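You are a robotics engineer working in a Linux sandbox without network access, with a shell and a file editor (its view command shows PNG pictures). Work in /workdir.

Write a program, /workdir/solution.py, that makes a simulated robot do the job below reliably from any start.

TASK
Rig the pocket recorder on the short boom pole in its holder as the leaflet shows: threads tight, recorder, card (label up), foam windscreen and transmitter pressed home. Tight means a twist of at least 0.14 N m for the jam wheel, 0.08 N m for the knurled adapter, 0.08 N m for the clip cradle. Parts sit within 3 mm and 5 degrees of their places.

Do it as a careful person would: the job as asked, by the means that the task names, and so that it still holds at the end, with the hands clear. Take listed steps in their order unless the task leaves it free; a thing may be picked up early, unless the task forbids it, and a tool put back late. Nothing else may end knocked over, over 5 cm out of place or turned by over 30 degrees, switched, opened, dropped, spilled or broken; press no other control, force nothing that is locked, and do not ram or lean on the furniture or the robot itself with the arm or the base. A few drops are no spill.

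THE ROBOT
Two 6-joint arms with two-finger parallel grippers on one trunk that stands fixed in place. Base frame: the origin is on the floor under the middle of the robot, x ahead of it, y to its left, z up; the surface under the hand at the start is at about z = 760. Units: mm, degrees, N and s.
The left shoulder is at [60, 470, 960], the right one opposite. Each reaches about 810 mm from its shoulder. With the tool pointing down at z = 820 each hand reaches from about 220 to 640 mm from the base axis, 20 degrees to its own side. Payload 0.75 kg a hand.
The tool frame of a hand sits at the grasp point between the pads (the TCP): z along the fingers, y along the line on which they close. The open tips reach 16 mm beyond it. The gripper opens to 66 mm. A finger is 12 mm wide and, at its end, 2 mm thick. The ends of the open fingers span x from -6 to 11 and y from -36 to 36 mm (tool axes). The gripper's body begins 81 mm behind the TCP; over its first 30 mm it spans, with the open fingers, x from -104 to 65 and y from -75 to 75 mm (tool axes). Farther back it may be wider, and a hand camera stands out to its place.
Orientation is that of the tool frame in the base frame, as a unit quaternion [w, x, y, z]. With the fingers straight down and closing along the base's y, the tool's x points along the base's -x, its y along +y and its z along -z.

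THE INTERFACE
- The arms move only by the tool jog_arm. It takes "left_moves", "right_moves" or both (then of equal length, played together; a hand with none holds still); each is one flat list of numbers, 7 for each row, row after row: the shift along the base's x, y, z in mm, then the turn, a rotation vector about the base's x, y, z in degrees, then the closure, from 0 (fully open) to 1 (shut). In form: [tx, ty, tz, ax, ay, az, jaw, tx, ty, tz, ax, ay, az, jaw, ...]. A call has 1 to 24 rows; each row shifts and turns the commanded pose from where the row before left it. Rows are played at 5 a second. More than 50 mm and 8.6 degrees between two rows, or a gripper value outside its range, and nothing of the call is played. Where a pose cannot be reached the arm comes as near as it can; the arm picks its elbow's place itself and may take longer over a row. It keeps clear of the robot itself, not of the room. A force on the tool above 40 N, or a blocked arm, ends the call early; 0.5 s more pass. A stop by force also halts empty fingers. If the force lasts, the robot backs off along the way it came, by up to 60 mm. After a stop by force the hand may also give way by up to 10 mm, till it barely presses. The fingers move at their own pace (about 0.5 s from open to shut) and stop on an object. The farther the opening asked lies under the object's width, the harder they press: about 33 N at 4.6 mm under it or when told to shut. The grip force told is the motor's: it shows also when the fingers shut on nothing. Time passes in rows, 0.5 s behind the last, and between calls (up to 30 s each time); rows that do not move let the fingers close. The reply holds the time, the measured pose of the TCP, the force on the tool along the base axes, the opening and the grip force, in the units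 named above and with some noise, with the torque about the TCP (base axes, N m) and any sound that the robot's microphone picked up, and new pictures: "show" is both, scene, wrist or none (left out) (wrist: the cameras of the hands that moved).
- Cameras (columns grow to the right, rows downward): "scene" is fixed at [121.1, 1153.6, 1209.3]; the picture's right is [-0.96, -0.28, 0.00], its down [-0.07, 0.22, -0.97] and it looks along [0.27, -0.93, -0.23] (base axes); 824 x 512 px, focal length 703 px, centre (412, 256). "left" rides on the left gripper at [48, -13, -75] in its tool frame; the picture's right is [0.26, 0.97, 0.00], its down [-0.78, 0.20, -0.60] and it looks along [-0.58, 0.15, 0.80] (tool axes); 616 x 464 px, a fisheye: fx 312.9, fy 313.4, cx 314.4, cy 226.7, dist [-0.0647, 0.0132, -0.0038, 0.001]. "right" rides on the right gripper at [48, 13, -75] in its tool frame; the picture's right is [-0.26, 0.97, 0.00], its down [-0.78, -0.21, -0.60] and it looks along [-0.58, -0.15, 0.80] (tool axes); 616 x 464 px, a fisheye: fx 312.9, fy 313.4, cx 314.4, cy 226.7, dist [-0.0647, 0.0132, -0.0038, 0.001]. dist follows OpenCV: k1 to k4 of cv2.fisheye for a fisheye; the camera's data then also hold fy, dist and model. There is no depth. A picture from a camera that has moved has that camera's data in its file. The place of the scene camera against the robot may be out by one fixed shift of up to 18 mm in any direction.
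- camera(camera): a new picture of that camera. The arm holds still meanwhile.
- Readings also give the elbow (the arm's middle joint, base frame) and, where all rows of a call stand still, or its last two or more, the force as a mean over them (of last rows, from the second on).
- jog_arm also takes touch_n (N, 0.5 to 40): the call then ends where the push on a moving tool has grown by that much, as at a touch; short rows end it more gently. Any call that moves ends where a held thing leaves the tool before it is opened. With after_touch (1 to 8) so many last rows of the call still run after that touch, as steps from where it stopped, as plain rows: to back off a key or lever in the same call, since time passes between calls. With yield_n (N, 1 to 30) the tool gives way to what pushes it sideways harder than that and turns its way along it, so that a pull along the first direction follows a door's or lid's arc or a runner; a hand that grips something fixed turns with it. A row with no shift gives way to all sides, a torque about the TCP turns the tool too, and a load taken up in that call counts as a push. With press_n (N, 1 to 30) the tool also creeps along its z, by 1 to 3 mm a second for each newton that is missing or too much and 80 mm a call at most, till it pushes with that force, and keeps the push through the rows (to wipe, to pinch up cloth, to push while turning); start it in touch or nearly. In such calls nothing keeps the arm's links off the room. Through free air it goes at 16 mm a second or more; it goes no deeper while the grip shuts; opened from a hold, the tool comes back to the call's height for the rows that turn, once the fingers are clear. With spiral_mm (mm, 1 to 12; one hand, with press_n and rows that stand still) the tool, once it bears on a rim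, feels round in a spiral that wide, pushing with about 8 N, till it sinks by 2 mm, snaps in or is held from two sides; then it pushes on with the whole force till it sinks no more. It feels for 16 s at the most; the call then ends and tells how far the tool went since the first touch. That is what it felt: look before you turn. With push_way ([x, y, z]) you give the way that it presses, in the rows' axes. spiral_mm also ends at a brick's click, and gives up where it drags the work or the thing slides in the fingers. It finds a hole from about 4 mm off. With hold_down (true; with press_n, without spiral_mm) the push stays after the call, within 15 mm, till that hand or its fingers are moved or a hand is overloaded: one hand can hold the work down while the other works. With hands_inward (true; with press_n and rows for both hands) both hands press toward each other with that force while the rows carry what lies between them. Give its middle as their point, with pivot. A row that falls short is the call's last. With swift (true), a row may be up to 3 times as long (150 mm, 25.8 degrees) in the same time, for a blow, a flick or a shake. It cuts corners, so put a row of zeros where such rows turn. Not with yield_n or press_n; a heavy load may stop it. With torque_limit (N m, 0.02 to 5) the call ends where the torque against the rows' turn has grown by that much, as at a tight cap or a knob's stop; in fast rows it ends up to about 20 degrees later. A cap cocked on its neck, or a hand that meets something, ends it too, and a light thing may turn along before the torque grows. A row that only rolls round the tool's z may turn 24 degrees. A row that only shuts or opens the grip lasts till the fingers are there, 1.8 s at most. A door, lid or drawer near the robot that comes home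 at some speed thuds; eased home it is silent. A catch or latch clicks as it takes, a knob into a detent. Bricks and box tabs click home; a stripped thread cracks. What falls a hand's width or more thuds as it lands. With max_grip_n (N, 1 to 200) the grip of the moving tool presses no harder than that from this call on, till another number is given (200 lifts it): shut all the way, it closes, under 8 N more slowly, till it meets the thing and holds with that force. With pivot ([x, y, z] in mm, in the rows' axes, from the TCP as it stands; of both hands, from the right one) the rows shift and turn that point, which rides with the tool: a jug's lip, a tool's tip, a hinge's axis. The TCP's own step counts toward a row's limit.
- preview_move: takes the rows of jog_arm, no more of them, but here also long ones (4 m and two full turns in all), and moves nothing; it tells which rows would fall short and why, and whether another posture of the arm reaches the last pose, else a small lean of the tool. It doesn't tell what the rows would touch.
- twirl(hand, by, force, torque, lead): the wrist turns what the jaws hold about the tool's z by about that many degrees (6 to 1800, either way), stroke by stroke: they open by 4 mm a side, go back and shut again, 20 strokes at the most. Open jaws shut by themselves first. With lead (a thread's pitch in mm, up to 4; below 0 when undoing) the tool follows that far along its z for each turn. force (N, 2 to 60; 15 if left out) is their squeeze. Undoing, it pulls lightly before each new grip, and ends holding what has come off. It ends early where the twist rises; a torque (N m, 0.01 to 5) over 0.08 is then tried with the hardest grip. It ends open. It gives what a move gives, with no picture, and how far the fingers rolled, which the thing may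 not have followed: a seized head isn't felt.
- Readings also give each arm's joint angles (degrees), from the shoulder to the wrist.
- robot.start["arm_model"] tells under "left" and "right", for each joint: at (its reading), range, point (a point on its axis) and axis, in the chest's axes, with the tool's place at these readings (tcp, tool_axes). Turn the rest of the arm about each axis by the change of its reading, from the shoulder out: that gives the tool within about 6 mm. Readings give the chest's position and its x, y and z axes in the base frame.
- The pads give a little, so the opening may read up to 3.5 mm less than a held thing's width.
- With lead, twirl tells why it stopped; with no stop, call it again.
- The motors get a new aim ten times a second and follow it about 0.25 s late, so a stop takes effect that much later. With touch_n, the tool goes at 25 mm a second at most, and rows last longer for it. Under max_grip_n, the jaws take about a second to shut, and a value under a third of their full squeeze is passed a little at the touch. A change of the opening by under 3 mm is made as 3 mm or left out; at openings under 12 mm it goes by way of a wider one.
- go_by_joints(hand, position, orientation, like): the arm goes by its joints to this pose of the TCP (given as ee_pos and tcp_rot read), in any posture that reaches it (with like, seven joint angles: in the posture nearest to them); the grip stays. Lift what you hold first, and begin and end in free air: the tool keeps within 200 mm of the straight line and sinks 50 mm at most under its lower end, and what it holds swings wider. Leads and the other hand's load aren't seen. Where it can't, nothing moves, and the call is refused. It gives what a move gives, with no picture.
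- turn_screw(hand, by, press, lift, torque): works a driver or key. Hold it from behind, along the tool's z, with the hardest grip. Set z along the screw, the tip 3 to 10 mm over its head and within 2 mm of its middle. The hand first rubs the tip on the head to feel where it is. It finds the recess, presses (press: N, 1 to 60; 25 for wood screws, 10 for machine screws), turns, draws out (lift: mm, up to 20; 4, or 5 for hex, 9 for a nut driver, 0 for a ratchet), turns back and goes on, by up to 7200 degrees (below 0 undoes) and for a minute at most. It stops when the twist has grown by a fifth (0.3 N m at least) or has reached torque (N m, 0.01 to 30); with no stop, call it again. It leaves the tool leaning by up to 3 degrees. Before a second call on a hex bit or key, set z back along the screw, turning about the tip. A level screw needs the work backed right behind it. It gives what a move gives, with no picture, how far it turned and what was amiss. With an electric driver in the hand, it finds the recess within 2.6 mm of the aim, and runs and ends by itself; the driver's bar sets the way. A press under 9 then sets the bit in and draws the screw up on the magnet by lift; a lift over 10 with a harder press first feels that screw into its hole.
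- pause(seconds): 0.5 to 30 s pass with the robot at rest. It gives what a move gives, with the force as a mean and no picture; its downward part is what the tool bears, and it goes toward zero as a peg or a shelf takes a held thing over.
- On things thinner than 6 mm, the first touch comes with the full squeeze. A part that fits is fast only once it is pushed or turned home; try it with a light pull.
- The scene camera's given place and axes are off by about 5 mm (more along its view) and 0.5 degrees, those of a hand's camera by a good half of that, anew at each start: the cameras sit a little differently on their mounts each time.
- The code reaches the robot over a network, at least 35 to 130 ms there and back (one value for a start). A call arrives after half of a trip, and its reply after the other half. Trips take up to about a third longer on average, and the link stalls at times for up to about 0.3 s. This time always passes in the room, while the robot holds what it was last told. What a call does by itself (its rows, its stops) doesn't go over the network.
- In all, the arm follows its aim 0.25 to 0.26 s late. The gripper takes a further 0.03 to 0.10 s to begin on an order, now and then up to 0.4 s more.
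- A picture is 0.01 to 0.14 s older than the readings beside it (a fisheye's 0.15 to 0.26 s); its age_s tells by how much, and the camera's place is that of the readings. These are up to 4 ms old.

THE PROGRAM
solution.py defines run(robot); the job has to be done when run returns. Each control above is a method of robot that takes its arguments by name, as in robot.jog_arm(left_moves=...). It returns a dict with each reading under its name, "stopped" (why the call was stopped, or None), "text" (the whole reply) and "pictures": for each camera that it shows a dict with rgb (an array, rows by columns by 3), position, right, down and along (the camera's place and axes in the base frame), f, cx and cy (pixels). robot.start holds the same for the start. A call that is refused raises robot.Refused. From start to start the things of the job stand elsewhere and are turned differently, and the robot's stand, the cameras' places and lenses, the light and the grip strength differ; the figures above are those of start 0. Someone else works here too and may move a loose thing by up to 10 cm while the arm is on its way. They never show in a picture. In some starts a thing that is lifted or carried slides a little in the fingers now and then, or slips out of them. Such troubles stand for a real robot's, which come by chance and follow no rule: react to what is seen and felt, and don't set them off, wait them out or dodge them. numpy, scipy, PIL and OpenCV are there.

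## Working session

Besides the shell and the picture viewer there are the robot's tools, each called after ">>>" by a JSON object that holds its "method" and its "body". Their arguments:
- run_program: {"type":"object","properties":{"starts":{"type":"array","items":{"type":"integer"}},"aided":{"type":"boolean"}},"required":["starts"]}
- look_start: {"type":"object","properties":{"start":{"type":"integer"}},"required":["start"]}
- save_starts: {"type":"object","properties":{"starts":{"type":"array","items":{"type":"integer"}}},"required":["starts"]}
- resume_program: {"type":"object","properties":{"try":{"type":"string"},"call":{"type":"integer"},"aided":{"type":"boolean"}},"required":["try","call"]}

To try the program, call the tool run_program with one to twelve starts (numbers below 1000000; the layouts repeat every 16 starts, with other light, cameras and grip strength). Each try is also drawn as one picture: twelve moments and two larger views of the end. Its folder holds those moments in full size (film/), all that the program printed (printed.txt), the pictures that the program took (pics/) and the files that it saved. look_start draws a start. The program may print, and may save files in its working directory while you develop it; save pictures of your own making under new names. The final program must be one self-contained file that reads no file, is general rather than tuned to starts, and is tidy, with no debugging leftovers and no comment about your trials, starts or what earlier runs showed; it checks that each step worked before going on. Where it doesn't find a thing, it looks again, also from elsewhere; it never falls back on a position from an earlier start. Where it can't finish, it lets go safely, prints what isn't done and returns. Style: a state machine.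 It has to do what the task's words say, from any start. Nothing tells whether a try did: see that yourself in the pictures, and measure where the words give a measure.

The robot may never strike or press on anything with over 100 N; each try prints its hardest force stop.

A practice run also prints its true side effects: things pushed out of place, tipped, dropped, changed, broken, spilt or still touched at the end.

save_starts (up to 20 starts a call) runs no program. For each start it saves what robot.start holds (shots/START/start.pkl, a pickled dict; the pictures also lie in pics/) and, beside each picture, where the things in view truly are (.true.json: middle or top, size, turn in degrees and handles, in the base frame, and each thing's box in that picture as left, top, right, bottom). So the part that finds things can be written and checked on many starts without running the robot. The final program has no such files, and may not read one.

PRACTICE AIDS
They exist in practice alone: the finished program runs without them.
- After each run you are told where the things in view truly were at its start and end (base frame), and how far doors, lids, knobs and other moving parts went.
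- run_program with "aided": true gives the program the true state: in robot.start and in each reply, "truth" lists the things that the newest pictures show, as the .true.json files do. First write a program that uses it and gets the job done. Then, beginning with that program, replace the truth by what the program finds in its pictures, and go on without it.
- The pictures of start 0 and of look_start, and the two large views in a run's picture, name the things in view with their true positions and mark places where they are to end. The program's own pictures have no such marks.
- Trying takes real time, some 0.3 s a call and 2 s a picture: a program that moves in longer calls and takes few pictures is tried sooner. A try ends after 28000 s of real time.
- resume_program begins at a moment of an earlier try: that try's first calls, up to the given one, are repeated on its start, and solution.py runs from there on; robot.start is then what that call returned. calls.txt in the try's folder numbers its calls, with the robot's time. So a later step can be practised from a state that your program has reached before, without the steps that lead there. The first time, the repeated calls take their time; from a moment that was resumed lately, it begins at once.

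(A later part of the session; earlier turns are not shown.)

```bash
cd /workdir; cat src/55_hand.py
```

```text
# ----------------------------------------------------------------------------------------------------------------------
# One arm with its gripper and camera
# ----------------------------------------------------------------------------------------------------------------------
OPEN = 66.0


def sag(q):
    """How far the command must lie from a posture to hold it against gravity."""
    upper, fore, _ = gravity_levers(q)
    none = np.zeros_like(upper)
    return np.stack([none, -0.95 * upper - 0.58 * fore, -0.55 * fore, none, none, none], axis=-1)


def row_between(first, second):
    return np.r_[second[:3, 3] - first[:3, 3], turn_of(second[:3, :3] @ first[:3, :3].T)]


def tolerances(way, across, along, angle):
    """The matrix that scales an error (shift and turn) by what may be missed across a way, along it and in angle."""
    metric = np.eye(6) / angle
    metric[:3, :3] = np.outer(way, way) / along + (np.eye(3) - np.outer(way, way)) / across
    return metric


class Hand:
    """Friction gives each joint a dead band round its command; every move takes that band up ahead of the joint."""
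    PLAY = np.array([0.25, 0.65, 0.52, 0.23, 0.12, 0.28])
    STIFFNESS = np.array([1.2, 3.0, 4.5, 1.8, 1.6, 1.0])
    JUMPINESS, MOST_STRAIN = 0.2, 6.6

    def __init__(self, robot, side, board):
        self.robot, self.side = robot, side
        self.kinematics = Kinematics(robot.start["arm_model"][side], robot.start["chest position"])
        self.calibration = Calibration(self.kinematics, side, board)
        self.sounds = ""
        self.read(robot.start)
        self.aim = self.q + sag(self.q)
        self.jaw = OPEN
        self.squeeze = self.told_squeeze = 200.0
        self.gain = np.ones(3, np.float32)
        self.load, self.width = None, 0.0
        self.seat = self.meant_seat = self.taken_from = np.eye(4)

    def read(self, reply):
        self.time = reply["time"]
        self.angles, self.q = reply[self.side + "_joint angles"], self.kinematics.read(reply, self.side)
        self.gap = reply[self.side + "_finger_gap"]
        self.pinch = reply[self.side + "_finger_force"]
        self.force = np.array(reply[self.side + "_ft_force"])
        self.moment = np.array(reply[self.side + "_moment"])
        self.stopped, self.text = reply.get("stopped"), reply.get("text", "")
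        self.sounds += self.text.partition("heard:")[2].partition("\n")[0]

    @property
    def tool(self):
        return self.calibration.tool(self.q)

    @property
    def part(self):
        return self.tool @ self.seat

    @property
    def twist(self):
        """The torque against a clockwise turn about the vertical, with the friction of the last joint."""
        return (self.moment @ self.tool[:3, 2]) / self.tool[2, 2]

    def joints(self, frames):
        """Readings for tool frames near the present posture, with what the latest picture showed."""
        return self.calibration.joints(inverse(self.calibration.remainder(self.q)) @ frames)

    def send(self, aims, jaw):
        """Play commanded postures, one to a row (more where a row would be too long). True if all were played."""
        steps, last = [], self.aim
        for aim in aims:
            row = row_between(*self.kinematics.forward(np.array([last, aim])))
            count = int(max(norm(row[:3]) / 44.0, norm(row[3:]) / 8.0, np.abs(aim - last).max() / 14.0)) + 1
            steps += [last + (aim - last) * (k + 1) / count for k in range(count)]
            last = aim
        for first in range(0, len(steps), 24):
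            part = steps[first:first + 24]
            frames = self.kinematics.forward(np.array([self.aim] + part))
            rows = [np.r_[row_between(a, b), np.clip(1.0 - jaw / OPEN, 0.0, 1.0)] for a, b in zip(frames, frames[1:])]
            order = {self.side + "_moves": np.ravel(rows).tolist()}
            if self.squeeze != self.told_squeeze:
                order["max_grip_n"] = self.squeeze
            try:
                self.read(self.robot.jog_arm(**order))
            except self.robot.Refused as refusal:
                raise Trouble("a move was refused: %s" % refusal)
            self.aim, self.jaw, self.told_squeeze = part[-1], jaw, self.squeeze
            cut_short = self.stopped or "as far as the arm can" in self.text
            if cut_short:
                self.hold_here()
            if self.load and not self.holds(self.load, self.width):
                raise Lost("the %s slipped out of the fingers" % self.load)
            if cut_short:
                return False
        return True

    def hold_here(self):
        """A call that was cut short leaves the command unknown: set it so that the arm stays where it is."""
        self.aim = self.q + sag(self.q)
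        frame = self.kinematics.forward(self.aim)
        x, y, z, w = Rotation.from_matrix(frame[:3, :3]).as_quat().tolist()
        try:
            self.robot.go_by_joints(hand=self.side, position=frame[:3, 3].tolist(), orientation=[w, x, y, z],
                                    like=self.angles)
        except self.robot.Refused:
            self.aim = self.q + 0.5 * sag(self.q)

    def holds(self, name, width):
        """Whether the opening of the shut fingers is that for a part of this width."""
        return (0.38 * width if name == "foam" else max(0.4, width - 6.0)) < self.gap < width + 3.5

    def strain(self, point, forces):
        """How far the command must run ahead of the joints for a point of the tool to push with these forces."""
        slope = jacobian(lambda q: apply(self.calibration.tool(q), point), self.q)[1]
        return np.degrees(np.asarray(forces, float) @ slope / 1000.0) / self.STIFFNESS

    def strongest(self, point, way):
        """The hardest push along a way at which the arm does not yet count as blocked."""
        return self.MOST_STRAIN / np.abs(self.strain(point, way)).max()

    def follow(self, path, jaw=None, free=True, rest=0, strain=0.0):
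        """Pass through postures, one to a row. In `free` air the outcome corrects what is known of the command."""
        jaw = self.jaw if jaw is None else jaw
        path = np.vstack([self.q, path])
        strain = np.broadcast_to(strain, path[1:].shape)
        ways, anchor, way = [], self.q, np.zeros(6)
        for q in path[1:]:
            moving = np.abs(q - anchor) > 0.1
            way, anchor = np.where(moving, np.sign(q - anchor), way), np.where(moving, q, anchor)
            ways.append(way)
        aims = list(path[1:] + sag(path[1:]) + np.array(ways) * self.PLAY + strain)
        aims = [self.q + sag(self.q) + 0.7 * ways[0] * self.PLAY + strain[0]] + aims + aims[-1:] * rest
        done = self.send(aims, jaw)
        if done and free:
            offset = self.aim - self.q - sag(self.q)
            went = way * (self.q - path[0]) > 0.15
            lash = np.where(went | (np.ptp(path, axis=0) > 2.0), way * self.PLAY, np.clip(offset, -self.PLAY, self.PLAY))
            self.aim = self.aim + 0.7 * (lash - offset)
        return done

    def line(self, goal, step=10.0, angle=4.0):
        """Postures along the straight way of the tool to a frame."""
        start = self.tool
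        change = step_to(start, goal)
        count = int(max(norm(change[:3]) / step, norm(change[3:]) / angle)) + 1
        return self.joints(np.array([nudged(start, change * (k + 1) / count) for k in range(count)]))

    def slide(self, goal, step=10.0, **options):
        path = self.line(goal, step)
        if self.kinematics.slack(path).min() < -8.0:
            raise Trouble("out of reach")
        return self.follow(path, **options)

    def miss(self, goal, point):
        return small_steps(self.tool @ pose(point), goal @ pose(point))

    def steering(self, point, metric, errors):
        """Joint steps that undo errors of a point of the tool. The large joints jerk, so few of them are used."""
        here = self.tool @ pose(point)
        slope = metric @ jacobian(lambda q: small_steps(here, self.calibration.tool(q) @ pose(point)), self.q)[1]
        errors, choices = np.atleast_2d(errors) @ metric, []
        for used in corners((0, 1), (0, 1), (0, 1)):
            part = slope * np.r_[used, 1, 1, 1]
            steps = errors @ part @ np.linalg.inv(part.T @ part + 0.05 * np.eye(6))
            jerks = (norm(part.T[:3]) ** 2).sum() * self.JUMPINESS ** 2 / 2
            choices.append((np.mean(norm(errors - steps @ part.T) ** 2) + jerks, steps))
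        return min(choices, key=lambda choice: choice[0])[1]

    def settle(self, goal, point=np.zeros(3), way=EZ, across=0.8, along=1.5, angle=1.5, tries=6):
        """Bring a point of the tool to its place within the tolerances across and along a way."""
        metric = tolerances(way, across, along, angle)
        for _ in range(tries):
            error = self.miss(goal, point)
            if norm(metric @ error) < 1.2:
                return True
            if not self.follow(self.q + self.steering(point, metric, error), rest=1):
                return False
        return norm(metric @ self.miss(goal, point)) < 2.0

    def plunge(self, goal, point, way, circles=(), force=0.0):
        """Press a point of the tool along a way toward its place, then rub round it in circles of these radii."""
        error = self.miss(goal, point)
        side = unit(np.cross(way, EX if abs(way[0]) < 0.8 else EY))
        rubs = [np.r_[radius * turn(way * angle) @ side, 0, 0, 0] for radius in circles for angle in range(0, 360, 45)]
        errors = np.array([0.5 * error, error] + [error + rub for rub in rubs] + [error] * bool(rubs))
        return self.follow(self.q + self.steering(point, tolerances(way, 0.4, 1.5, 2.0), errors), free=False, rest=1,
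                           strain=self.strain(point, force * way))

    def push(self, goal, point, way, force, lead=1.5):
        """Push a point of the tool along the line that leads to its place, with about that force."""
        ahead = self.miss(goal, point)[:3] @ way
        target = self.joints(shifted(goal, (lead - ahead) * way))
        self.follow([target], free=False, rest=2, strain=self.strain(point, force * way))
        return self.miss(goal, point)[:3] @ way

    def relax(self):
        """Stop pushing on whatever the tool touches."""
        self.follow([self.q], free=False)

    def wait(self, rows=1):
        return self.send([self.aim] * rows, self.jaw)

    def grip(self, jaw, squeeze=200.0):
        """Work the fingers and wait until they stand."""
        self.jaw = jaw
        if jaw < self.gap:
            self.squeeze = squeeze
        for _ in range(4):
            before = self.gap
            self.wait(2)
            pressing = jaw < self.gap and self.pinch > 0.7 * min(squeeze, 22.0)
            if pressing or abs(self.gap - jaw) < 1.5 or abs(self.gap - before) < 0.4:
                break
        self.squeeze = squeeze

    def look(self, cells=0):
        """A picture with the camera's true pose: from the grid where it shows, else from the joints."""
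        self.wait(2)
        picture = Picture(self.robot.camera(camera=self.side)["pictures"][self.side])
        picture.frame = self.tool @ self.calibration.mount
        picture.fingers = picture.hidden = paint(picture, finger_pieces(self.gap), self.tool, 14 if cells else 3)
        if self.load:
            picture.hidden = picture.hidden | paint(picture, SHAPES[self.load], self.tool @ self.seat, 8)
        green = is_green(picture.soft) & (picture.hidden == 0)
        if green.sum() > 8000:
            self.gain = (BOARD_GREEN / np.median(picture.soft[green], axis=0)).astype(np.float32)
        grid = GridFit(picture, picture.frame)
        if grid.solve(cells):
            doubt = 1.0 + 2.0 * (len(self.calibration.sightings) < 6)
            away = small_steps(picture.frame, grid.frame)
            if cells or (norm(away[:3]) < 5.0 * doubt and norm(away[3:]) < 1.5 * doubt):
                self.calibration.add_sighting(self.q, grid.frame, grid.information)
                picture.frame, picture.located = self.tool @ self.calibration.mount, True
                if grid.support > 400:
                    picture.frame = grid.frame
        picture.soft = picture.soft * self.gain
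        picture.hidden = picture.fingers
        picture.tool = picture.frame @ inverse(self.calibration.mount)
        return picture

    def find_fingers(self, picture):
        """Learn from the edges of the open fingers how the camera sits on the tool."""
        masked, picture.hidden = picture.hidden, np.zeros_like(picture.hidden)
        camera = inverse(self.calibration.mount)
        fingers = [Piece(apply(camera, piece.points), "dark") for piece in finger_pieces(self.gap)[:2]]
        fit = Fit([picture], fingers, picture.frame, loose(4.0, 0.5), (24, 16, 10, 6, 4, 3, 2, 2))
        picture.hidden = masked
        if fit.quality > 0.3:
            mount = inverse(fit.frame @ camera) @ picture.frame
            axes = np.kron(np.eye(2), mount[:3, :3])
            self.calibration.add_seat(mount, axes @ np.linalg.inv(fit.spread) @ axes.T)
        return fit
```

```bash
cd /workdir; cat src/60_bench.py
```

```text
# ----------------------------------------------------------------------------------------------------------------------
# Moving about over the board, and looking at it
# ----------------------------------------------------------------------------------------------------------------------
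SIGHT = unit([-0.25, 0.0, 0.97])


def tool_turns(azimuth, lean, spin):
    """Tool orientations that point down, leaned toward an azimuth; without spin the camera is on the near side."""
    return about(2, azimuth) @ about(1, 180.0 - np.asarray(lean, float)) @ about(2, spin)


def spaced(waypoints, kinematics, step):
    """Postures along straight joint moves, no more than `step` mm apart at the tool."""
    path = []
    for first, second in zip(waypoints, waypoints[1:]):
        probe = kinematics.forward(first + np.linspace(0, 1, 9)[:, None] * (second - first))
        moves = small_steps(probe[:-1], probe[1:])
        length = 8 * max(norm(moves[:, :3]).max(), 5.6 * norm(moves[:, 3:]).max(), 0.45 * np.abs(second - first).max())
        count = int(length / step) + 1
        path += list(first + np.arange(1, count + 1)[:, None] / count * (second - first))


class Bench:
    """The board with what is known to lie on it, and the two hands. One hand works while the other is parked."""

    def __init__(self, robot):
        self.board = find_board(robot.start)
        self.hands = {side: Hand(robot, side, self.board) for side in ("right", "left")}
        self.parts, self.upset = {}, set()
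        self.fixtures = boxes_at(np.eye(4), [((-150, 150), (-450, 450), (0, 40)), ((20, 150), (-80, 420), (0, 105))])
        self.random = np.random.default_rng(0)
        self.out = {"right", "left"}

    def boxes(self, *without):
        boxes = surroundings(self.board) + self.fixtures
        for name, frame in self.parts.items():
            if name not in without:
                boxes = boxes + boxes_at(frame, BOUNDS[name])
        return boxes

    def balls(self, hand, jaw=None):
        balls = hand_balls(max(hand.gap, jaw or 0.0))
        return np.vstack([balls, load_balls(hand.load, hand.seat)]) if hand.load else balls

    def route(self, hand, goal, jaw=None):
        """Waypoints to a posture: straight if there is room, else the shortest detour overhead that is found."""
        calibration, balls, boxes = hand.calibration, self.balls(hand, jaw), self.boxes()
        ends = calibration.modelled(np.array([hand.q, goal]), calibration.terms)
        tight = room_for(ends, balls, boxes)

        def spare(waypoints):
            frames = calibration.modelled(spaced(waypoints, hand.kinematics, 12.0), calibration.terms)
            away = norm(frames[:, None, :3, 3] - ends[:, :3, 3])
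            return (room_for(frames, balls, boxes) - np.minimum(28.0, (0.8 * tight - 1.0 + 0.2 * away).min(axis=1))).min()

        def lifted(index, height):
            shift = height * np.r_[self.random.normal((-0.3, 0.0), 0.35), 1.0]
            q = calibration.joints(shifted(ends[index], shift))
            return np.clip(q, *(hand.kinematics.limits + (5.0, -5.0)).T)

        options = [[hand.q, goal]]
        for height in np.repeat((25.0, 50.0, 80.0, 120.0, 170.0), 4):
            first, second = lifted(0, height), lifted(1, height)
            options += [[hand.q, first, goal], [hand.q, second, goal], [hand.q, first, second, goal]]
        best = (-1e3, None)
        for waypoints in options:
            if len(waypoints) > 2 and (np.ptp(np.array(waypoints)[:, 3::2], axis=0)
                                       > np.abs(goal - hand.q)[3::2] + 90.0).any():
                continue
            if len(waypoints) == 2 or hand.kinematics.slack(np.array(waypoints[1:-1])).min() > -5.0:
                best = max(best, (spare(waypoints), waypoints), key=lambda option: option[0])
                if best[0] >= 0.0:
                    break
        if best[0] < -8.0:
            raise Trouble("no free way")
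        return best[1]

    def travel(self, hand, goal, jaw=None):
        """Go to a posture through free air, with the other hand out of the way."""
        for side in self.out - {hand.side}:
            self.park(self.hands[side])
        self.out = {hand.side}
        self.go(hand, goal, jaw)

    def go(self, hand, goal, jaw=None):
        path = spaced(self.route(hand, goal, jaw), hand.kinematics, 40.0)
        before = np.vstack([hand.q, path])[-2]
        if not hand.follow(np.vstack([path[:-1], before + np.array([[0.6], [0.9], [1.0]]) * (goal - before)]), jaw):
            raise Trouble("the %s arm was stopped: %s" % (hand.side, hand.stopped))

    def park(self, hand):
        outward = 1.0 if hand.side == "left" else -1.0
        self.go(hand, hand.kinematics.backward(pose((330.0, 560.0 * outward, 1030.0), tool_turns(0.0, 0.0, 0.0))))

    def viewpoint(self, hand, target, distance, elevation=60.0, unlike=(), toward=None, without=()):
        """A posture that shows a point between the fingers, seen from about that elevation or along `toward`."""
        count = 1500
        turns = tool_turns(self.random.uniform(-180, 180, count), 85.0 * np.sqrt(self.random.uniform(0, 1, count)),
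                           self.random.uniform(-180, 180, count))
        sights = turns @ SIGHT
        eyes = target - distance * sights
        frames = pose(eyes - turns @ hand.calibration.mount[:3, 3], turns)
        q = hand.calibration.joints(frames)
        if toward is None:
            cost = np.abs(np.degrees(np.arcsin(-sights[:, 2])) - elevation)
        else:
            cost = np.degrees(np.arccos(np.clip(sights @ unit(toward), -1.0, 1.0)))
        cost = cost + 0.08 * np.abs(q - hand.q).max(axis=1) + 0.04 * np.abs(q[:, 3::2]).max(axis=1)
        for eye in unlike:
            cost += 1.3 * np.maximum(0.0, 40.0 - np.degrees(np.arccos(np.clip(sights @ unit(target - eye), -1.0, 1.0))))
        good = np.flatnonzero((hand.kinematics.slack(q) > 4.0) & (q[:, 4] > 20.0))
        good = good[room_for(frames[good], self.balls(hand), self.boxes()) > 22.0]
        if not len(good):
            return None, 1e3
        lines = target - sights[good, None] * np.linspace(15.0, distance, 20)[:, None]
        cost[good] += 60.0 * (clearance(lines, 0.0, self.boxes(*without)) < 2.0)
        best = good[np.argmin(cost[good])]
        return q[best], cost[best]

    def view(self, target, distance, hand=None, cells=0, **wishes):
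        """A picture of a point, by the given hand or else by the one that is better placed."""
        for _ in range(3):
            choices = []
            for other in [hand] if hand else self.hands.values():
                q, cost = self.viewpoint(other, np.asarray(target, float), distance, **wishes)
                choices.append((cost + 15.0 * (other.side not in self.out), other, q))
            _, chosen, q = min(choices, key=lambda choice: choice[0])
            if q is None:
                distance *= 1.2
                continue
            try:
                self.travel(chosen, q)
                return chosen.look(cells)
            except Lost:
                raise
            except Trouble as trouble:
                print("on the way to a view: %s" % trouble)
        raise Trouble("no place to look from")

    def anchor(self, hand):
        """Tie an arm to the board with a picture of the board's corner on its side."""
        end = 1.0 if hand.side == "left" else -1.0
        for x, y, distance in ((-60, 340, 270), (-90, 360, 240), (0, 330, 300), (-100, 300, 270), (40, 360, 250)):
            picture = self.view((x, y * end, 0.0), distance, hand, cells=4, elevation=80.0)
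            if picture.located:
                hand.find_fingers(picture)
                return picture
        raise Trouble("the board's grid was not recognised")

    def survey(self):
        """Pictures of the whole board from both hands."""
        pictures = []
        for side, end in (("left", 1.0), ("right", -1.0)):
            hand = self.hands[side]
            if not hand.calibration.sightings:
                pictures.append(self.anchor(hand))
            middle = np.clip(-self.board[1], -100.0, 100.0)
            for x, share in ((30, 0.0), (-50, 0.25), (0, 0.5), (-50, 0.75), (10, 1.0)):
                y = 370.0 * end + share * (middle - 370.0 * end)
                pictures.append(self.view((x, y, 0.0), 260.0, hand, elevation=68.0,
                                          unlike=[picture.frame[:3, 3] for picture in pictures[-1:]]))
                if pictures[-1].located and len(hand.calibration.seats) < 4:
                    hand.find_fingers(pictures[-1])
        return [picture for picture in pictures if picture.located]

    def covers(self, *without):
        return [(SHAPES[name], frame) for name, frame in self.parts.items() if name not in without]

    def take_stock(self):
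        """Find the holder, the parts and the wooden blocks."""
        pictures = self.survey()
        holder = find_holder(pictures)
        note('holder', holder.frame[:3, 3], round(holder.quality, 2), len(pictures))
        if holder.quality < 0.2:
            raise Trouble("the pole's holder was not found")
        self.parts = {"holder": holder.frame, "stud": flat(*holder.frame[:2, 3], 0.0, 0.0)}
        for name in ("wheel", "transmitter", "cradle", "recorder", "foam", "adapter", "card"):
            fit = search(name, pictures, self.covers())
            note('stock', name, fit and (fit.frame[:3, 3], round(fit.merit, 2)))
            if fit and fit.merit > 0.3:
                self.parts[name] = fit.frame
        self.fixtures = find_blocks(pictures, self.covers())

    def views(self, target, distance, count=2, earlier=(), **wishes):
        """Pictures of a point from different sides."""
        pictures = list(earlier)
        for _ in range(count):
            pictures.append(self.view(target, distance, unlike=[picture.frame[:3, 3] for picture in pictures], **wishes))
        return pictures

    def refit(self, name, pictures, shift=3.0, yaw=6.0):
        """Correct the place of a part from new pictures. False if it is not there."""
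        guess = self.parts[name]
        fit = Fit(pictures, SHAPES[name], guess, lying_spread(guess, shift, yaw), (14, 10, 7, 5, 3, 2, 2), self.covers(name))
        note('refit', name, step_to(guess, fit.frame), round(fit.quality, 2), round(fit.seen, 2), off_truth(self, name, fit.frame))
        if fit.quality < 0.35 or fit.seen < 0.25:
            return False
        self.parts[name] = squared_up(name, fit.frame)
        return True

    def find(self, name):
        """Look for a loose part: where it was last, then round that place, then all over the board."""
        def found(pictures, near=np.zeros(3), radius=1e3):
            fallen = name in self.upset
            covers = self.covers(name, "holder" if fallen and name != "cradle" else name)
            fit = search(name, pictures, covers, near, radius, fallen)
            note('find', name, radius, fit and (fit.frame[:3, 3], fit.frame[2, :3], round(fit.merit, 2), off_truth(self, name, fit.frame)))
            if fit and fit.merit > 0.3:
                self.parts[name] = squared_up(name, fit.frame)
            return fit and fit.merit > 0.3

        for _ in range(4):
            if name in self.parts:
                spot = apply(self.parts[name], middle_of(name))
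                pictures = self.views(spot, 175.0, 2 + (name in self.upset), without=(name,))
                if spot[2] > STUD_SHOULDER and self.refit(name, pictures):
                    return
                if found(pictures, spot, 35.0):
                    self.parts[name] = right_way_round(name, pictures, self.parts[name], self.covers(name))
                    return self.find_front(name)
                if found(self.views(spot * (1, 1, 0), 290.0, 3, pictures, elevation=70.0, without=(name,)), spot, 200.0):
                    continue
                del self.parts[name]
            self.upset.add(name)
            found(self.survey())
        raise Trouble("the %s was not found" % name)

    def find_front(self, name):
        """The outlines do not tell where the foam's mouth and the labels are: look for them, on the upper side first."""
        if name not in FRONTS or (name == "card" and self.parts[name][2, 2] < 0.9) or (
                name == "transmitter" and name not in self.upset):
            return
        (spot, facing), eyes = FRONTS[name], []
        for _ in range(4):
            sides = [self.parts[name], flipped(name, self.parts[name], np.cross(facing, EX))]
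            frame, self.parts[name] = sides[::-1] if sides[0][2, :3] @ facing < -0.7 else sides
            picture = self.view(apply(frame, spot), 150.0, toward=-frame[:3, :3] @ facing - 0.8 * EZ, without=(name,),
                                unlike=eyes)
            eyes = eyes[-1:] + [picture.frame[:3, 3]]
            fit = Fit([picture], SHAPES[name][:1], frame, lying_spread(frame, 1.5, 3.0), covers=self.covers(name))
            if shows_front(name, picture, fit.frame):
                self.parts[name] = frame
                return
        if self.parts[name][2, :3] @ facing > -0.7:
            raise Trouble("the front of the %s was not seen" % name)
```

```bash
cd /workdir; cat src/70_handling.py
```

```text
# ----------------------------------------------------------------------------------------------------------------------
# Taking parts, and setting them down where another grip is needed
# ----------------------------------------------------------------------------------------------------------------------
PAD, TIP = 4.0, 15.5
CAMERA_PLACE = (48.0, 0.0, -75.0)
# How far a part may shift and turn in the fingers before it has to be taken anew.
SLIDES = {"card": (np.inf, np.inf), "foam": (10.0, 20.0)}
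# Where a fallen part can be pinched, along which of its axes, and how wide it is there.
PINCH_POINTS = {"wheel": [((0, 0, 4.6), 0, 47.0)], "adapter": [],
                "cradle": [((0, -30, 27), 0, 58.4), ((0, 0, 9.7), 2, 19.5)],
                "recorder": [((0, 8, 15), 0, 52.0), ((0, 8, 15.1), 2, 30.2)],
                "card": [((0, 0, z), 0, 24.0) for z in (16, 9, 26)] + [((x, 0, 16), 2, 32.0) for x in (0, -6)],
                "foam": [((0, 0, 24), 0, 58.0), ((0, 0, 24), 1, 42.6)],
                "transmitter": [((0, 0, 31), 0, 20.0), ((0, 0, 31), 1, 16.2)]}
# A part gets from one side to another by way of standing on its end.
ON_END = {"cradle": [EY], "recorder": [EY], "foam": [EZ], "transmitter": [-EZ]}
# A card that lies flat is laid on the recorder with its end sticking out, to be taken by its faces.
SHELF = pose((3.0, 27.5, 31.5), np.column_stack([EY, EZ, EX]))


def pinches(point, turns, bite):
    """Tool frames with the pads at a point and the finger tips `bite` mm beyond it."""
    pad = np.stack(np.broadcast_arrays(PAD, 0.0, TIP - np.asarray(bite, float)), axis=-1)
    return pose(point - (turns @ pad[..., None])[..., 0], turns)


def ring_grips(turns, low, high):
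    """Grips round an upright cylinder between two heights, with the finger tips just over the lower one."""
    upright, sideways = np.abs(turns[..., 2, 2]), np.abs(turns[..., 2, 0])
    height = np.minimum(high - 2.0, low + 1.2 + 5.0 * upright + 5.0 * sideways)
    bite = np.maximum((height - low - 1.2 - 5.0 * sideways) / upright, 1.5)
    return pinches(np.multiply.outer(height, EZ), turns, bite)


def grips(name):
    """The ways to hold a part, as tool frames in the part's axes, and how much each is worse than the best."""
    def family(azimuths, leans):
        azimuth, lean, spin = corners(azimuths, leans, (0.0, 180.0)).T
        return tool_turns(azimuth, lean, spin), np.abs(lean)

    if name == "wheel":
        turns, lean = family(np.arange(0, 360, 15), np.arange(0, 50, 8))
        return ring_grips(turns, 0.0, WHEEL_HEIGHT), lean / 45.0
    if name == "adapter":
        turns, lean = map(np.concatenate, zip(family(np.arange(0, 360, 30), (0, 10, 20, 30, 40)),
                                              family((-90, 90), np.r_[44:60:3, 60:140:10])))
        return pinches(9.0 * EZ, turns, 6.0), np.maximum(lean / 60.0, (lean - 45.0) / 8.0)
    if name == "cradle":
        turns, lean = family((90, -90), np.arange(0, 62, 4))
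        return pinches((0.0, -22.0, 27.0), turns, 5.0), lean / 45.0
    if name == "recorder":
        turns, lean = family((90, -90), np.arange(0, 50, 4))
        return pinches((0.0, -3.0, 18.0), turns, 8.0), lean / 45.0
    if name == "card":
        turns, lean = family((0, 180), np.arange(0, 50, 4))
        return pinches((0.0, 0.0, 28.0), turns, 3.0), lean / 40.0
    turns, lean = family((-90, 90), np.arange(36, 140, 4))
    if name == "foam":
        return pinches((0.0, 0.0, 27.0), turns, 7.0), np.abs(lean - 75.0) / 60.0
    tools = pinches((0.0, 0.0, 36.0), turns, 3.0)
    plug_hidden = np.clip((10.0 - apply(tools, [CAMERA_PLACE])[:, 0, 2]) / 25.0, 0.0, None)
    return tools, np.abs(lean - 70.0) / 60.0 + plug_hidden


def turning_grips(name):
    """More ways to hold a part that has fallen, good only for laying it down anew: (tool frames, width) for each."""
    families = []
    for point, axis, width in PINCH_POINTS[name]:
        sense, angle, _ = corners((1, -1), np.arange(0, 360, 6), (0,)).T
        turns = np.roll(np.eye(3), axis - 1, axis=0) @ about(2, 90.0 - 90.0 * sense) @ about(1, angle)
        if name == "card":
            turns = turns[np.abs(turns[:, 1, 2]) > 0.7]
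        families.append((pinches(point, turns, -2.0 - 4.0 * np.abs(turns[:, 1, 0]) if name == "card" else 4.0), width))
    return families


def jaw_for(width):
    return min(OPEN, width + 16.0)


class Handler(Bench):
    def __init__(self, robot):
        super().__init__(robot)
        self.holds, self.slides = {}, dict.fromkeys(WIDTHS, 0)

    def ease(self, hand, tools, jaw, boxes):
        """How comfortably a hand passes through rows of tool frames (... x steps x 4 x 4): -inf if it cannot."""
        q = hand.calibration.joints(tools)
        slack = hand.kinematics.slack(q).min(axis=-1)
        good = (slack > 3.0) & (np.abs(np.diff(q, axis=-2)).max(axis=(-1, -2)) < 60.0)
        ease = np.full(slack.shape, -np.inf)
        if good.any():
            balls = hand_balls(jaw)
            balls[:, 3] += np.clip((TIP - balls[:, 2] - 10.0) / 12.0, 0.0, 6.0)
            room = room_for(tools[good], balls, boxes[1:]).min(axis=-1) - 1.5
            floor = room_for(tools[good], balls, boxes[:1]).min(axis=-1)
            elbow, wrist = q[good][..., 2].min(axis=-1) - hand.kinematics.crank, q[good][..., 4].min(axis=-1)
            ease[good] = np.where((room > 0.0) & (floor > 0.0), np.minimum(slack[good] / 12.0, 1.5) + np.minimum(room / 6.0, 1.0)
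                                  + np.minimum(wrist / 40.0, 0.7) - np.maximum(0.0, 45.0 - elbow) / 15.0, -np.inf)
        return ease

    def ease_of_taking(self, hand, name, frames, tools, width):
        """The same for taking a part from each of some places (or leaving it there) by each of some grips.
        The fingers come from above and close as level as the part lies; only the card's faces may be taken flat."""
        at = frames[:, None] @ tools
        askew = norm(frames[:, 2, :3] - nearest_up(name, frames))[:, None]
        usable = ((np.abs(at[..., 2, 1]) < 0.1 + askew) & (at[..., 2, 2] < -0.2)) | (width == WIDTHS["card"])
        at, ease = at[usable], np.full(usable.shape, -np.inf)
        steps = np.stack([at @ pose((0.0, 0.0, -50.0)), at, shifted(at, (0.0, 0.0, 35.0))], axis=1)
        boxes = self.boxes(name, "recorder" if name == "card" else name)
        ease[usable] = self.ease(hand, steps, jaw_for(width), boxes) - (1.0 + at[:, 2, 2])
        return ease

    def free_places(self, name, lying):
        """Frames in which a part that was `lying` so could be left, and how much each is worse than the best."""
        ups, places, costs = UPS[name][:1 + (name == "adapter")] * (name != "card"), [], []
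        if name in self.upset and name not in ("wheel", "adapter"):
            ups = np.unique(ups + ON_END.get(name, []) + [nearest_up(name, lying)], axis=0)
        for up in ups:
            frames = resting(name, up, self.random.uniform(-1.0, 1.0, (1200, 2)) * BOARD_HALF,
                             self.random.uniform(-180.0, 180.0, 1200))
            points = apply(frames, inner_points(name))
            room = np.minimum(clearance(points, 0.0, self.boxes(name)[1:]),
                              20.0 + (BOARD_HALF - np.abs(points[..., :2])).min(axis=(1, 2)))
            best = np.argsort(-np.minimum(room, 30.0), kind="stable")[:200]
            places += list(frames[best[room[best] > min(24.0, room.max() - 8.0)]])
            costs += [1.0 * (norm(up - np.array(UPS[name])).min() > 0.1)] * (len(places) - len(costs))
        if name == "card":
            shelves = [swung(SHELF, apply(SHELF, middle_of(name)), yaw * EZ) for yaw in (0.0, 8.0, -8.0)]
            places += list(self.parts["recorder"] @ np.array(shelves + [flipped(name, shelf, EZ) for shelf in shelves]))
            costs += [0.0, 0.5, 0.5] * 2
        return np.array(places), np.array(costs)

    def plan(self, name, ways, without=()):
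        """How to get a part along one of several ways (frames x steps): (hand, grip, width, way, None) if one grip
        will do, else (hand, grip, width, None, place) for the first of the places where it has to be set down."""
        (tools, cost), width, here = grips(name), WIDTHS[name], self.parts[name][None]
        boxes, at_goal, best = self.boxes(name, *without), {}, (-np.inf, None)
        for hand in self.hands.values():
            ease = self.ease(hand, ways[None] @ tools[:, None, None], width + 8.0, boxes) - cost[:, None]
            total, at_goal[hand] = ease + self.ease_of_taking(hand, name, here, tools, width).T, ease.max(axis=1)
            grip, way = np.unravel_index(total.argmax(), total.shape)
            if total[grip, way] > best[0]:
                best = (total[grip, way], (hand, tools[grip], width, ways[way], None))
        if best[0] > 3.5 or (name == "card" and best[1]):
            return best[1]
        places, costs = self.free_places(name, here[0])
        families = [(tools, width)] + turning_grips(name) * (name in self.upset)
        tables = [(hand, *family, self.ease_of_taking(hand, name, np.concatenate([here, places]), *family))
                  for family in families for hand in self.hands.values()]
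        worth = np.max([(ease[1:] + at_goal[hand]).max(axis=1) for hand, _, _, ease in tables[:2]], axis=0)
        for _ in range(4):
            for hand, tools, width, ease in tables:
                leaving = (worth - costs - 1.8)[:, None] + 0.25 * (ease[1:] - 3.0)
                total = leaving.max(axis=0) + 0.25 * (ease - 3.0)
                worth, grip = np.maximum(worth, total[1:].max(axis=1)), total[0].argmax()
                if total[0, grip] > best[0]:
                    best = (total[0, grip], (hand, tools[grip], width, None, places[leaving[:, grip].argmax()]))
        if best[1] is None:
            raise Trouble("no grip reaches the " + name)
        return best[1]

    def inspect(self, hand, carried=False):
        """Look how the load sits in the fingers; a large change is believed only if it fits clearly better.
        A load that has been `carried` may have slid far."""
        def fit_from(seat, shift, angle, reaches):
            return Fit([picture], pieces, picture.tool @ seat,
                       loose_in_world(seat, (shift, 0.5, shift), (angle / 3.5, angle, angle / 3.5), pad), reaches, covers)

        def support(seat):
            edges = Edges(picture, pieces, picture.tool @ seat, 8)
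            return edges.strength.sum() / (edges.count + 30.0) if edges.count else 0.0

        def slid(seat, since):
            change = seat @ inverse(since)
            return norm(apply(change, pad) - pad), norm(turn_of(change[:3, :3]))

        def merit(fit):
            return fit.quality - np.dot(slid(inverse(picture.tool) @ fit.frame, before), (0.002, 0.0015))

        def better(fit, seats, margin):
            other = max((fit_from(seat, 3.0, 6.0, (14, 9, 6, 4, 3, 2, 2)) for seat in seats), key=merit)
            note('   tight/wide', round(fit.quality, 2), round(other.quality, 2), round(other.seen, 2), step_to(fit.frame, other.frame))
            return other if merit(other) > merit(fit) + margin and other.seen > 0.5 * fit.seen else fit

        picture, name, before, pad = hand.look(), hand.load, hand.seat, np.array([PAD, 0.0, 10.0])
        squash = max(0.0, 1.0 - (hand.gap + 1.4) / hand.width) * before[1, :3] ** 2
        pieces = held_pieces(name, squash, unit(apply(inverse(before), hand.calibration.mount[:3, 3]) - middle_of(name)))
        covers = self.covers("holder", "stud", "wheel", "adapter") if name in ("card", "transmitter") else ()
        fit = fit_from(before, 1.0, 2.2, (5, 3, 2, 2))
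        fit = better(fit, [shifted(before, shift) for shift in 4.0 * np.array([0 * EX, EX, -EX, EZ, -EZ])], 0.07)
        if carried and fit.quality < 0.55:
            angles = np.arange(-24, 25, 12) if name == "foam" else np.arange(-60, 61, 12)
            seats = [shifted(swung(before, pad, angle * EY), (x, 0.0, z))
                     for x, z, angle in corners(np.arange(-12, 13, 4), np.arange(-8, 17, 4), angles)]
            fit = better(fit, sorted(seats, key=support)[-12:], 0.09 + 0.04 * self.slides[name])
        note('inspect', name, step_to(before, inverse(picture.tool) @ fit.frame), round(fit.quality, 2), round(fit.seen, 2), hand.gap, off_truth(self, name, fit.frame))
        if fit.quality > 0.25:
            hand.seat = inverse(picture.tool) @ fit.frame
        if carried and np.any(np.array(slid(hand.seat, hand.meant_seat)) > SLIDES.get(name, (6.0, 12.0))):
            self.slides[name] += 1
            raise Slid("the %s has slid in the fingers" % name)
        return picture

    def take(self, hand, name, grip, width):
        """Close the fingers on a part where a last picture shows it."""
        self.travel(hand, hand.calibration.joints(self.parts[name] @ grip @ pose((0.0, 0.0, -50.0))), OPEN)
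        if not self.refit(name, [hand.look()]):
            raise Trouble("the %s is no longer where it was" % name)
        goal, pad = self.parts[name] @ grip, np.array([PAD, 0.0, TIP - 5.0])
        near = goal @ pose((0.0, 0.0, -22.0))
        hand.slide(near, jaw=jaw_for(width))
        hand.settle(near, pad, goal[:3, 1], across=3.0, along=1.2)
        hand.slide(goal, 5.0)
        hand.settle(goal, pad, EZ, across=1.6, along=1.0)
        note('take', name, hand.miss(goal, pad), hand.force)
        if norm(hand.miss(goal, pad)[:3]) > 5.0:
            raise Trouble("the fingers did not get round the " + name)
        by_edges = name == "card" and width > WIDTHS[name]
        for _ in range(2 * by_edges):
            hand.plunge(shifted(goal, -4.5 * EZ), pad, -EZ, force=0.5)
        hand.grip(0.0, 6.0 if by_edges else 15.0 if name == "foam" else 200.0)
        if not hand.holds(name, width):
            raise Trouble("the fingers missed the " + name)
        hand.load, hand.width, hand.taken_from = name, width, self.parts.pop(name)
        hand.seat = inverse(hand.tool) @ hand.taken_from
        hand.seat[1, 3] = inverse(grip)[1, 3]
        hand.meant_seat = hand.seat if by_edges else inverse(grip)

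    def release(self, hand):
        name = hand.load
        hand.relax()
        self.parts[name], hand.load = squared_up(name, hand.part), None
        hand.grip(min(OPEN, hand.width + 12.0))
        self.withdraw(hand)

    def withdraw(self, hand, back=45.0):
        """Draw the open fingers back along themselves, or as near to that as the wrist allows."""
        tool = hand.tool
        paths = [hand.line(shifted(tool, length * unit(rise * EZ - tool[:3, 2])))
                 for length in (back, 0.6 * back) for rise in (0.0, 0.6, 2.0)]
        slacks = np.array([hand.kinematics.slack(path).min() for path in paths])
        hand.follow(paths[np.argmax(np.minimum(slacks, 0.0))])

    def set_down(self, hand, place):
        def over(height):
            return shifted(place, height * EZ) @ inverse(hand.seat)

        self.travel(hand, hand.calibration.joints(over(25.0)))
        self.inspect(hand)
        hand.slide(over(7.0), 5.0)
        hand.settle(over(5.0), np.array([PAD, 0.0, TIP]), across=0.8, tries=3)
        hand.slide(over(-0.8), 3.0, free=False)
        self.release(hand)

    def fetch(self, name, ways, without=()):
        """Get a part into a hand that can take it along one of the ways. Gives that hand and way."""
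        for hand in self.hands.values():
            if hand.load == name and name in self.holds:
                ease = self.ease(hand, ways @ inverse(hand.seat), WIDTHS[name] + 8.0, self.boxes(name, *without))
                return hand, ways[ease.argmax()]
            if hand.load:
                self.put_away(hand)
        self.holds.pop(name, None)
        for _ in range(6):
            self.find(name)
            hand, grip, width, way, place = self.plan(name, ways, without)
            note('plan', name, hand.side, 'grip', grip[:3, 2], grip[:3, 0], width, 'relay' if way is None else 'direct', None if place is None else (place[:3, 3], place[2, :3]))
            self.take(hand, name, grip, width)
            if way is not None:
                self.holds[name] = hand, grip
            hand.slide(shifted(hand.tool, (0.0, 0.0, 35.0)), 7.0)
            self.inspect(hand, carried=True)
            if way is not None:
                return hand, way
            self.set_down(hand, place)
        raise Trouble("found no good grip on the " + name)

    def put_away(self, hand):
        """Set the load down close by, as near to its resting attitude as the hand can bring it, or where it was."""
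        def lowest(frames):
            return apply(frames, solid_points(name))[..., 2].min(axis=1)

        name, best = hand.load, (-np.inf, None)
        free, costs = self.free_places(name, hand.taken_from)
        for angle in (0.0, 12.0, -12.0, 25.0, -25.0, 40.0, -40.0)[:1 if name == "card" else None]:
            places = free @ swung(np.eye(4), middle_of(name), angle * hand.seat[1, :3])
            places[:, 2, 3] += lowest(free) - lowest(places)
            ease = self.ease_of_taking(hand, name, places, inverse(hand.seat)[None], hand.width)[:, 0]
            score = ease - costs - 0.004 * norm(places[:, :3, 3] - hand.part[:3, 3]) - abs(angle) / 8.0
            best = max(best, (score.max(), places[score.argmax()]), key=lambda option: option[0])
        self.set_down(hand, shifted(hand.taken_from, 4.0 * EZ) if best[1] is None else best[1])

    def let_go(self, keep):
        """After trouble: set down what is held, unless it is to be kept, and bring the open hand into free air."""
        for side in list(self.out):
            hand = self.hands[side]
            try:
                if hand.load and hand.holds(hand.load, hand.width):
                    if keep:
                        continue
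                    self.put_away(hand)
            except Trouble as trouble:
                print("while setting down: %s" % trouble)
            if hand.load:
                self.parts[hand.load], hand.load = resting(hand.load, UPS[hand.load][0], hand.part[:2, 3], 0.0), None
            try:
                hand.relax()
                hand.grip(min(OPEN, hand.gap + 12.0))
                self.withdraw(hand)
                hand.grip(OPEN)
            except Trouble as trouble:
                print("while letting go: %s" % trouble)

    def clear_hands(self):
        for side in list(self.out):
            try:
                self.park(self.hands[side])
            except Trouble:
                self.withdraw(self.hands[side], 60.0)
```

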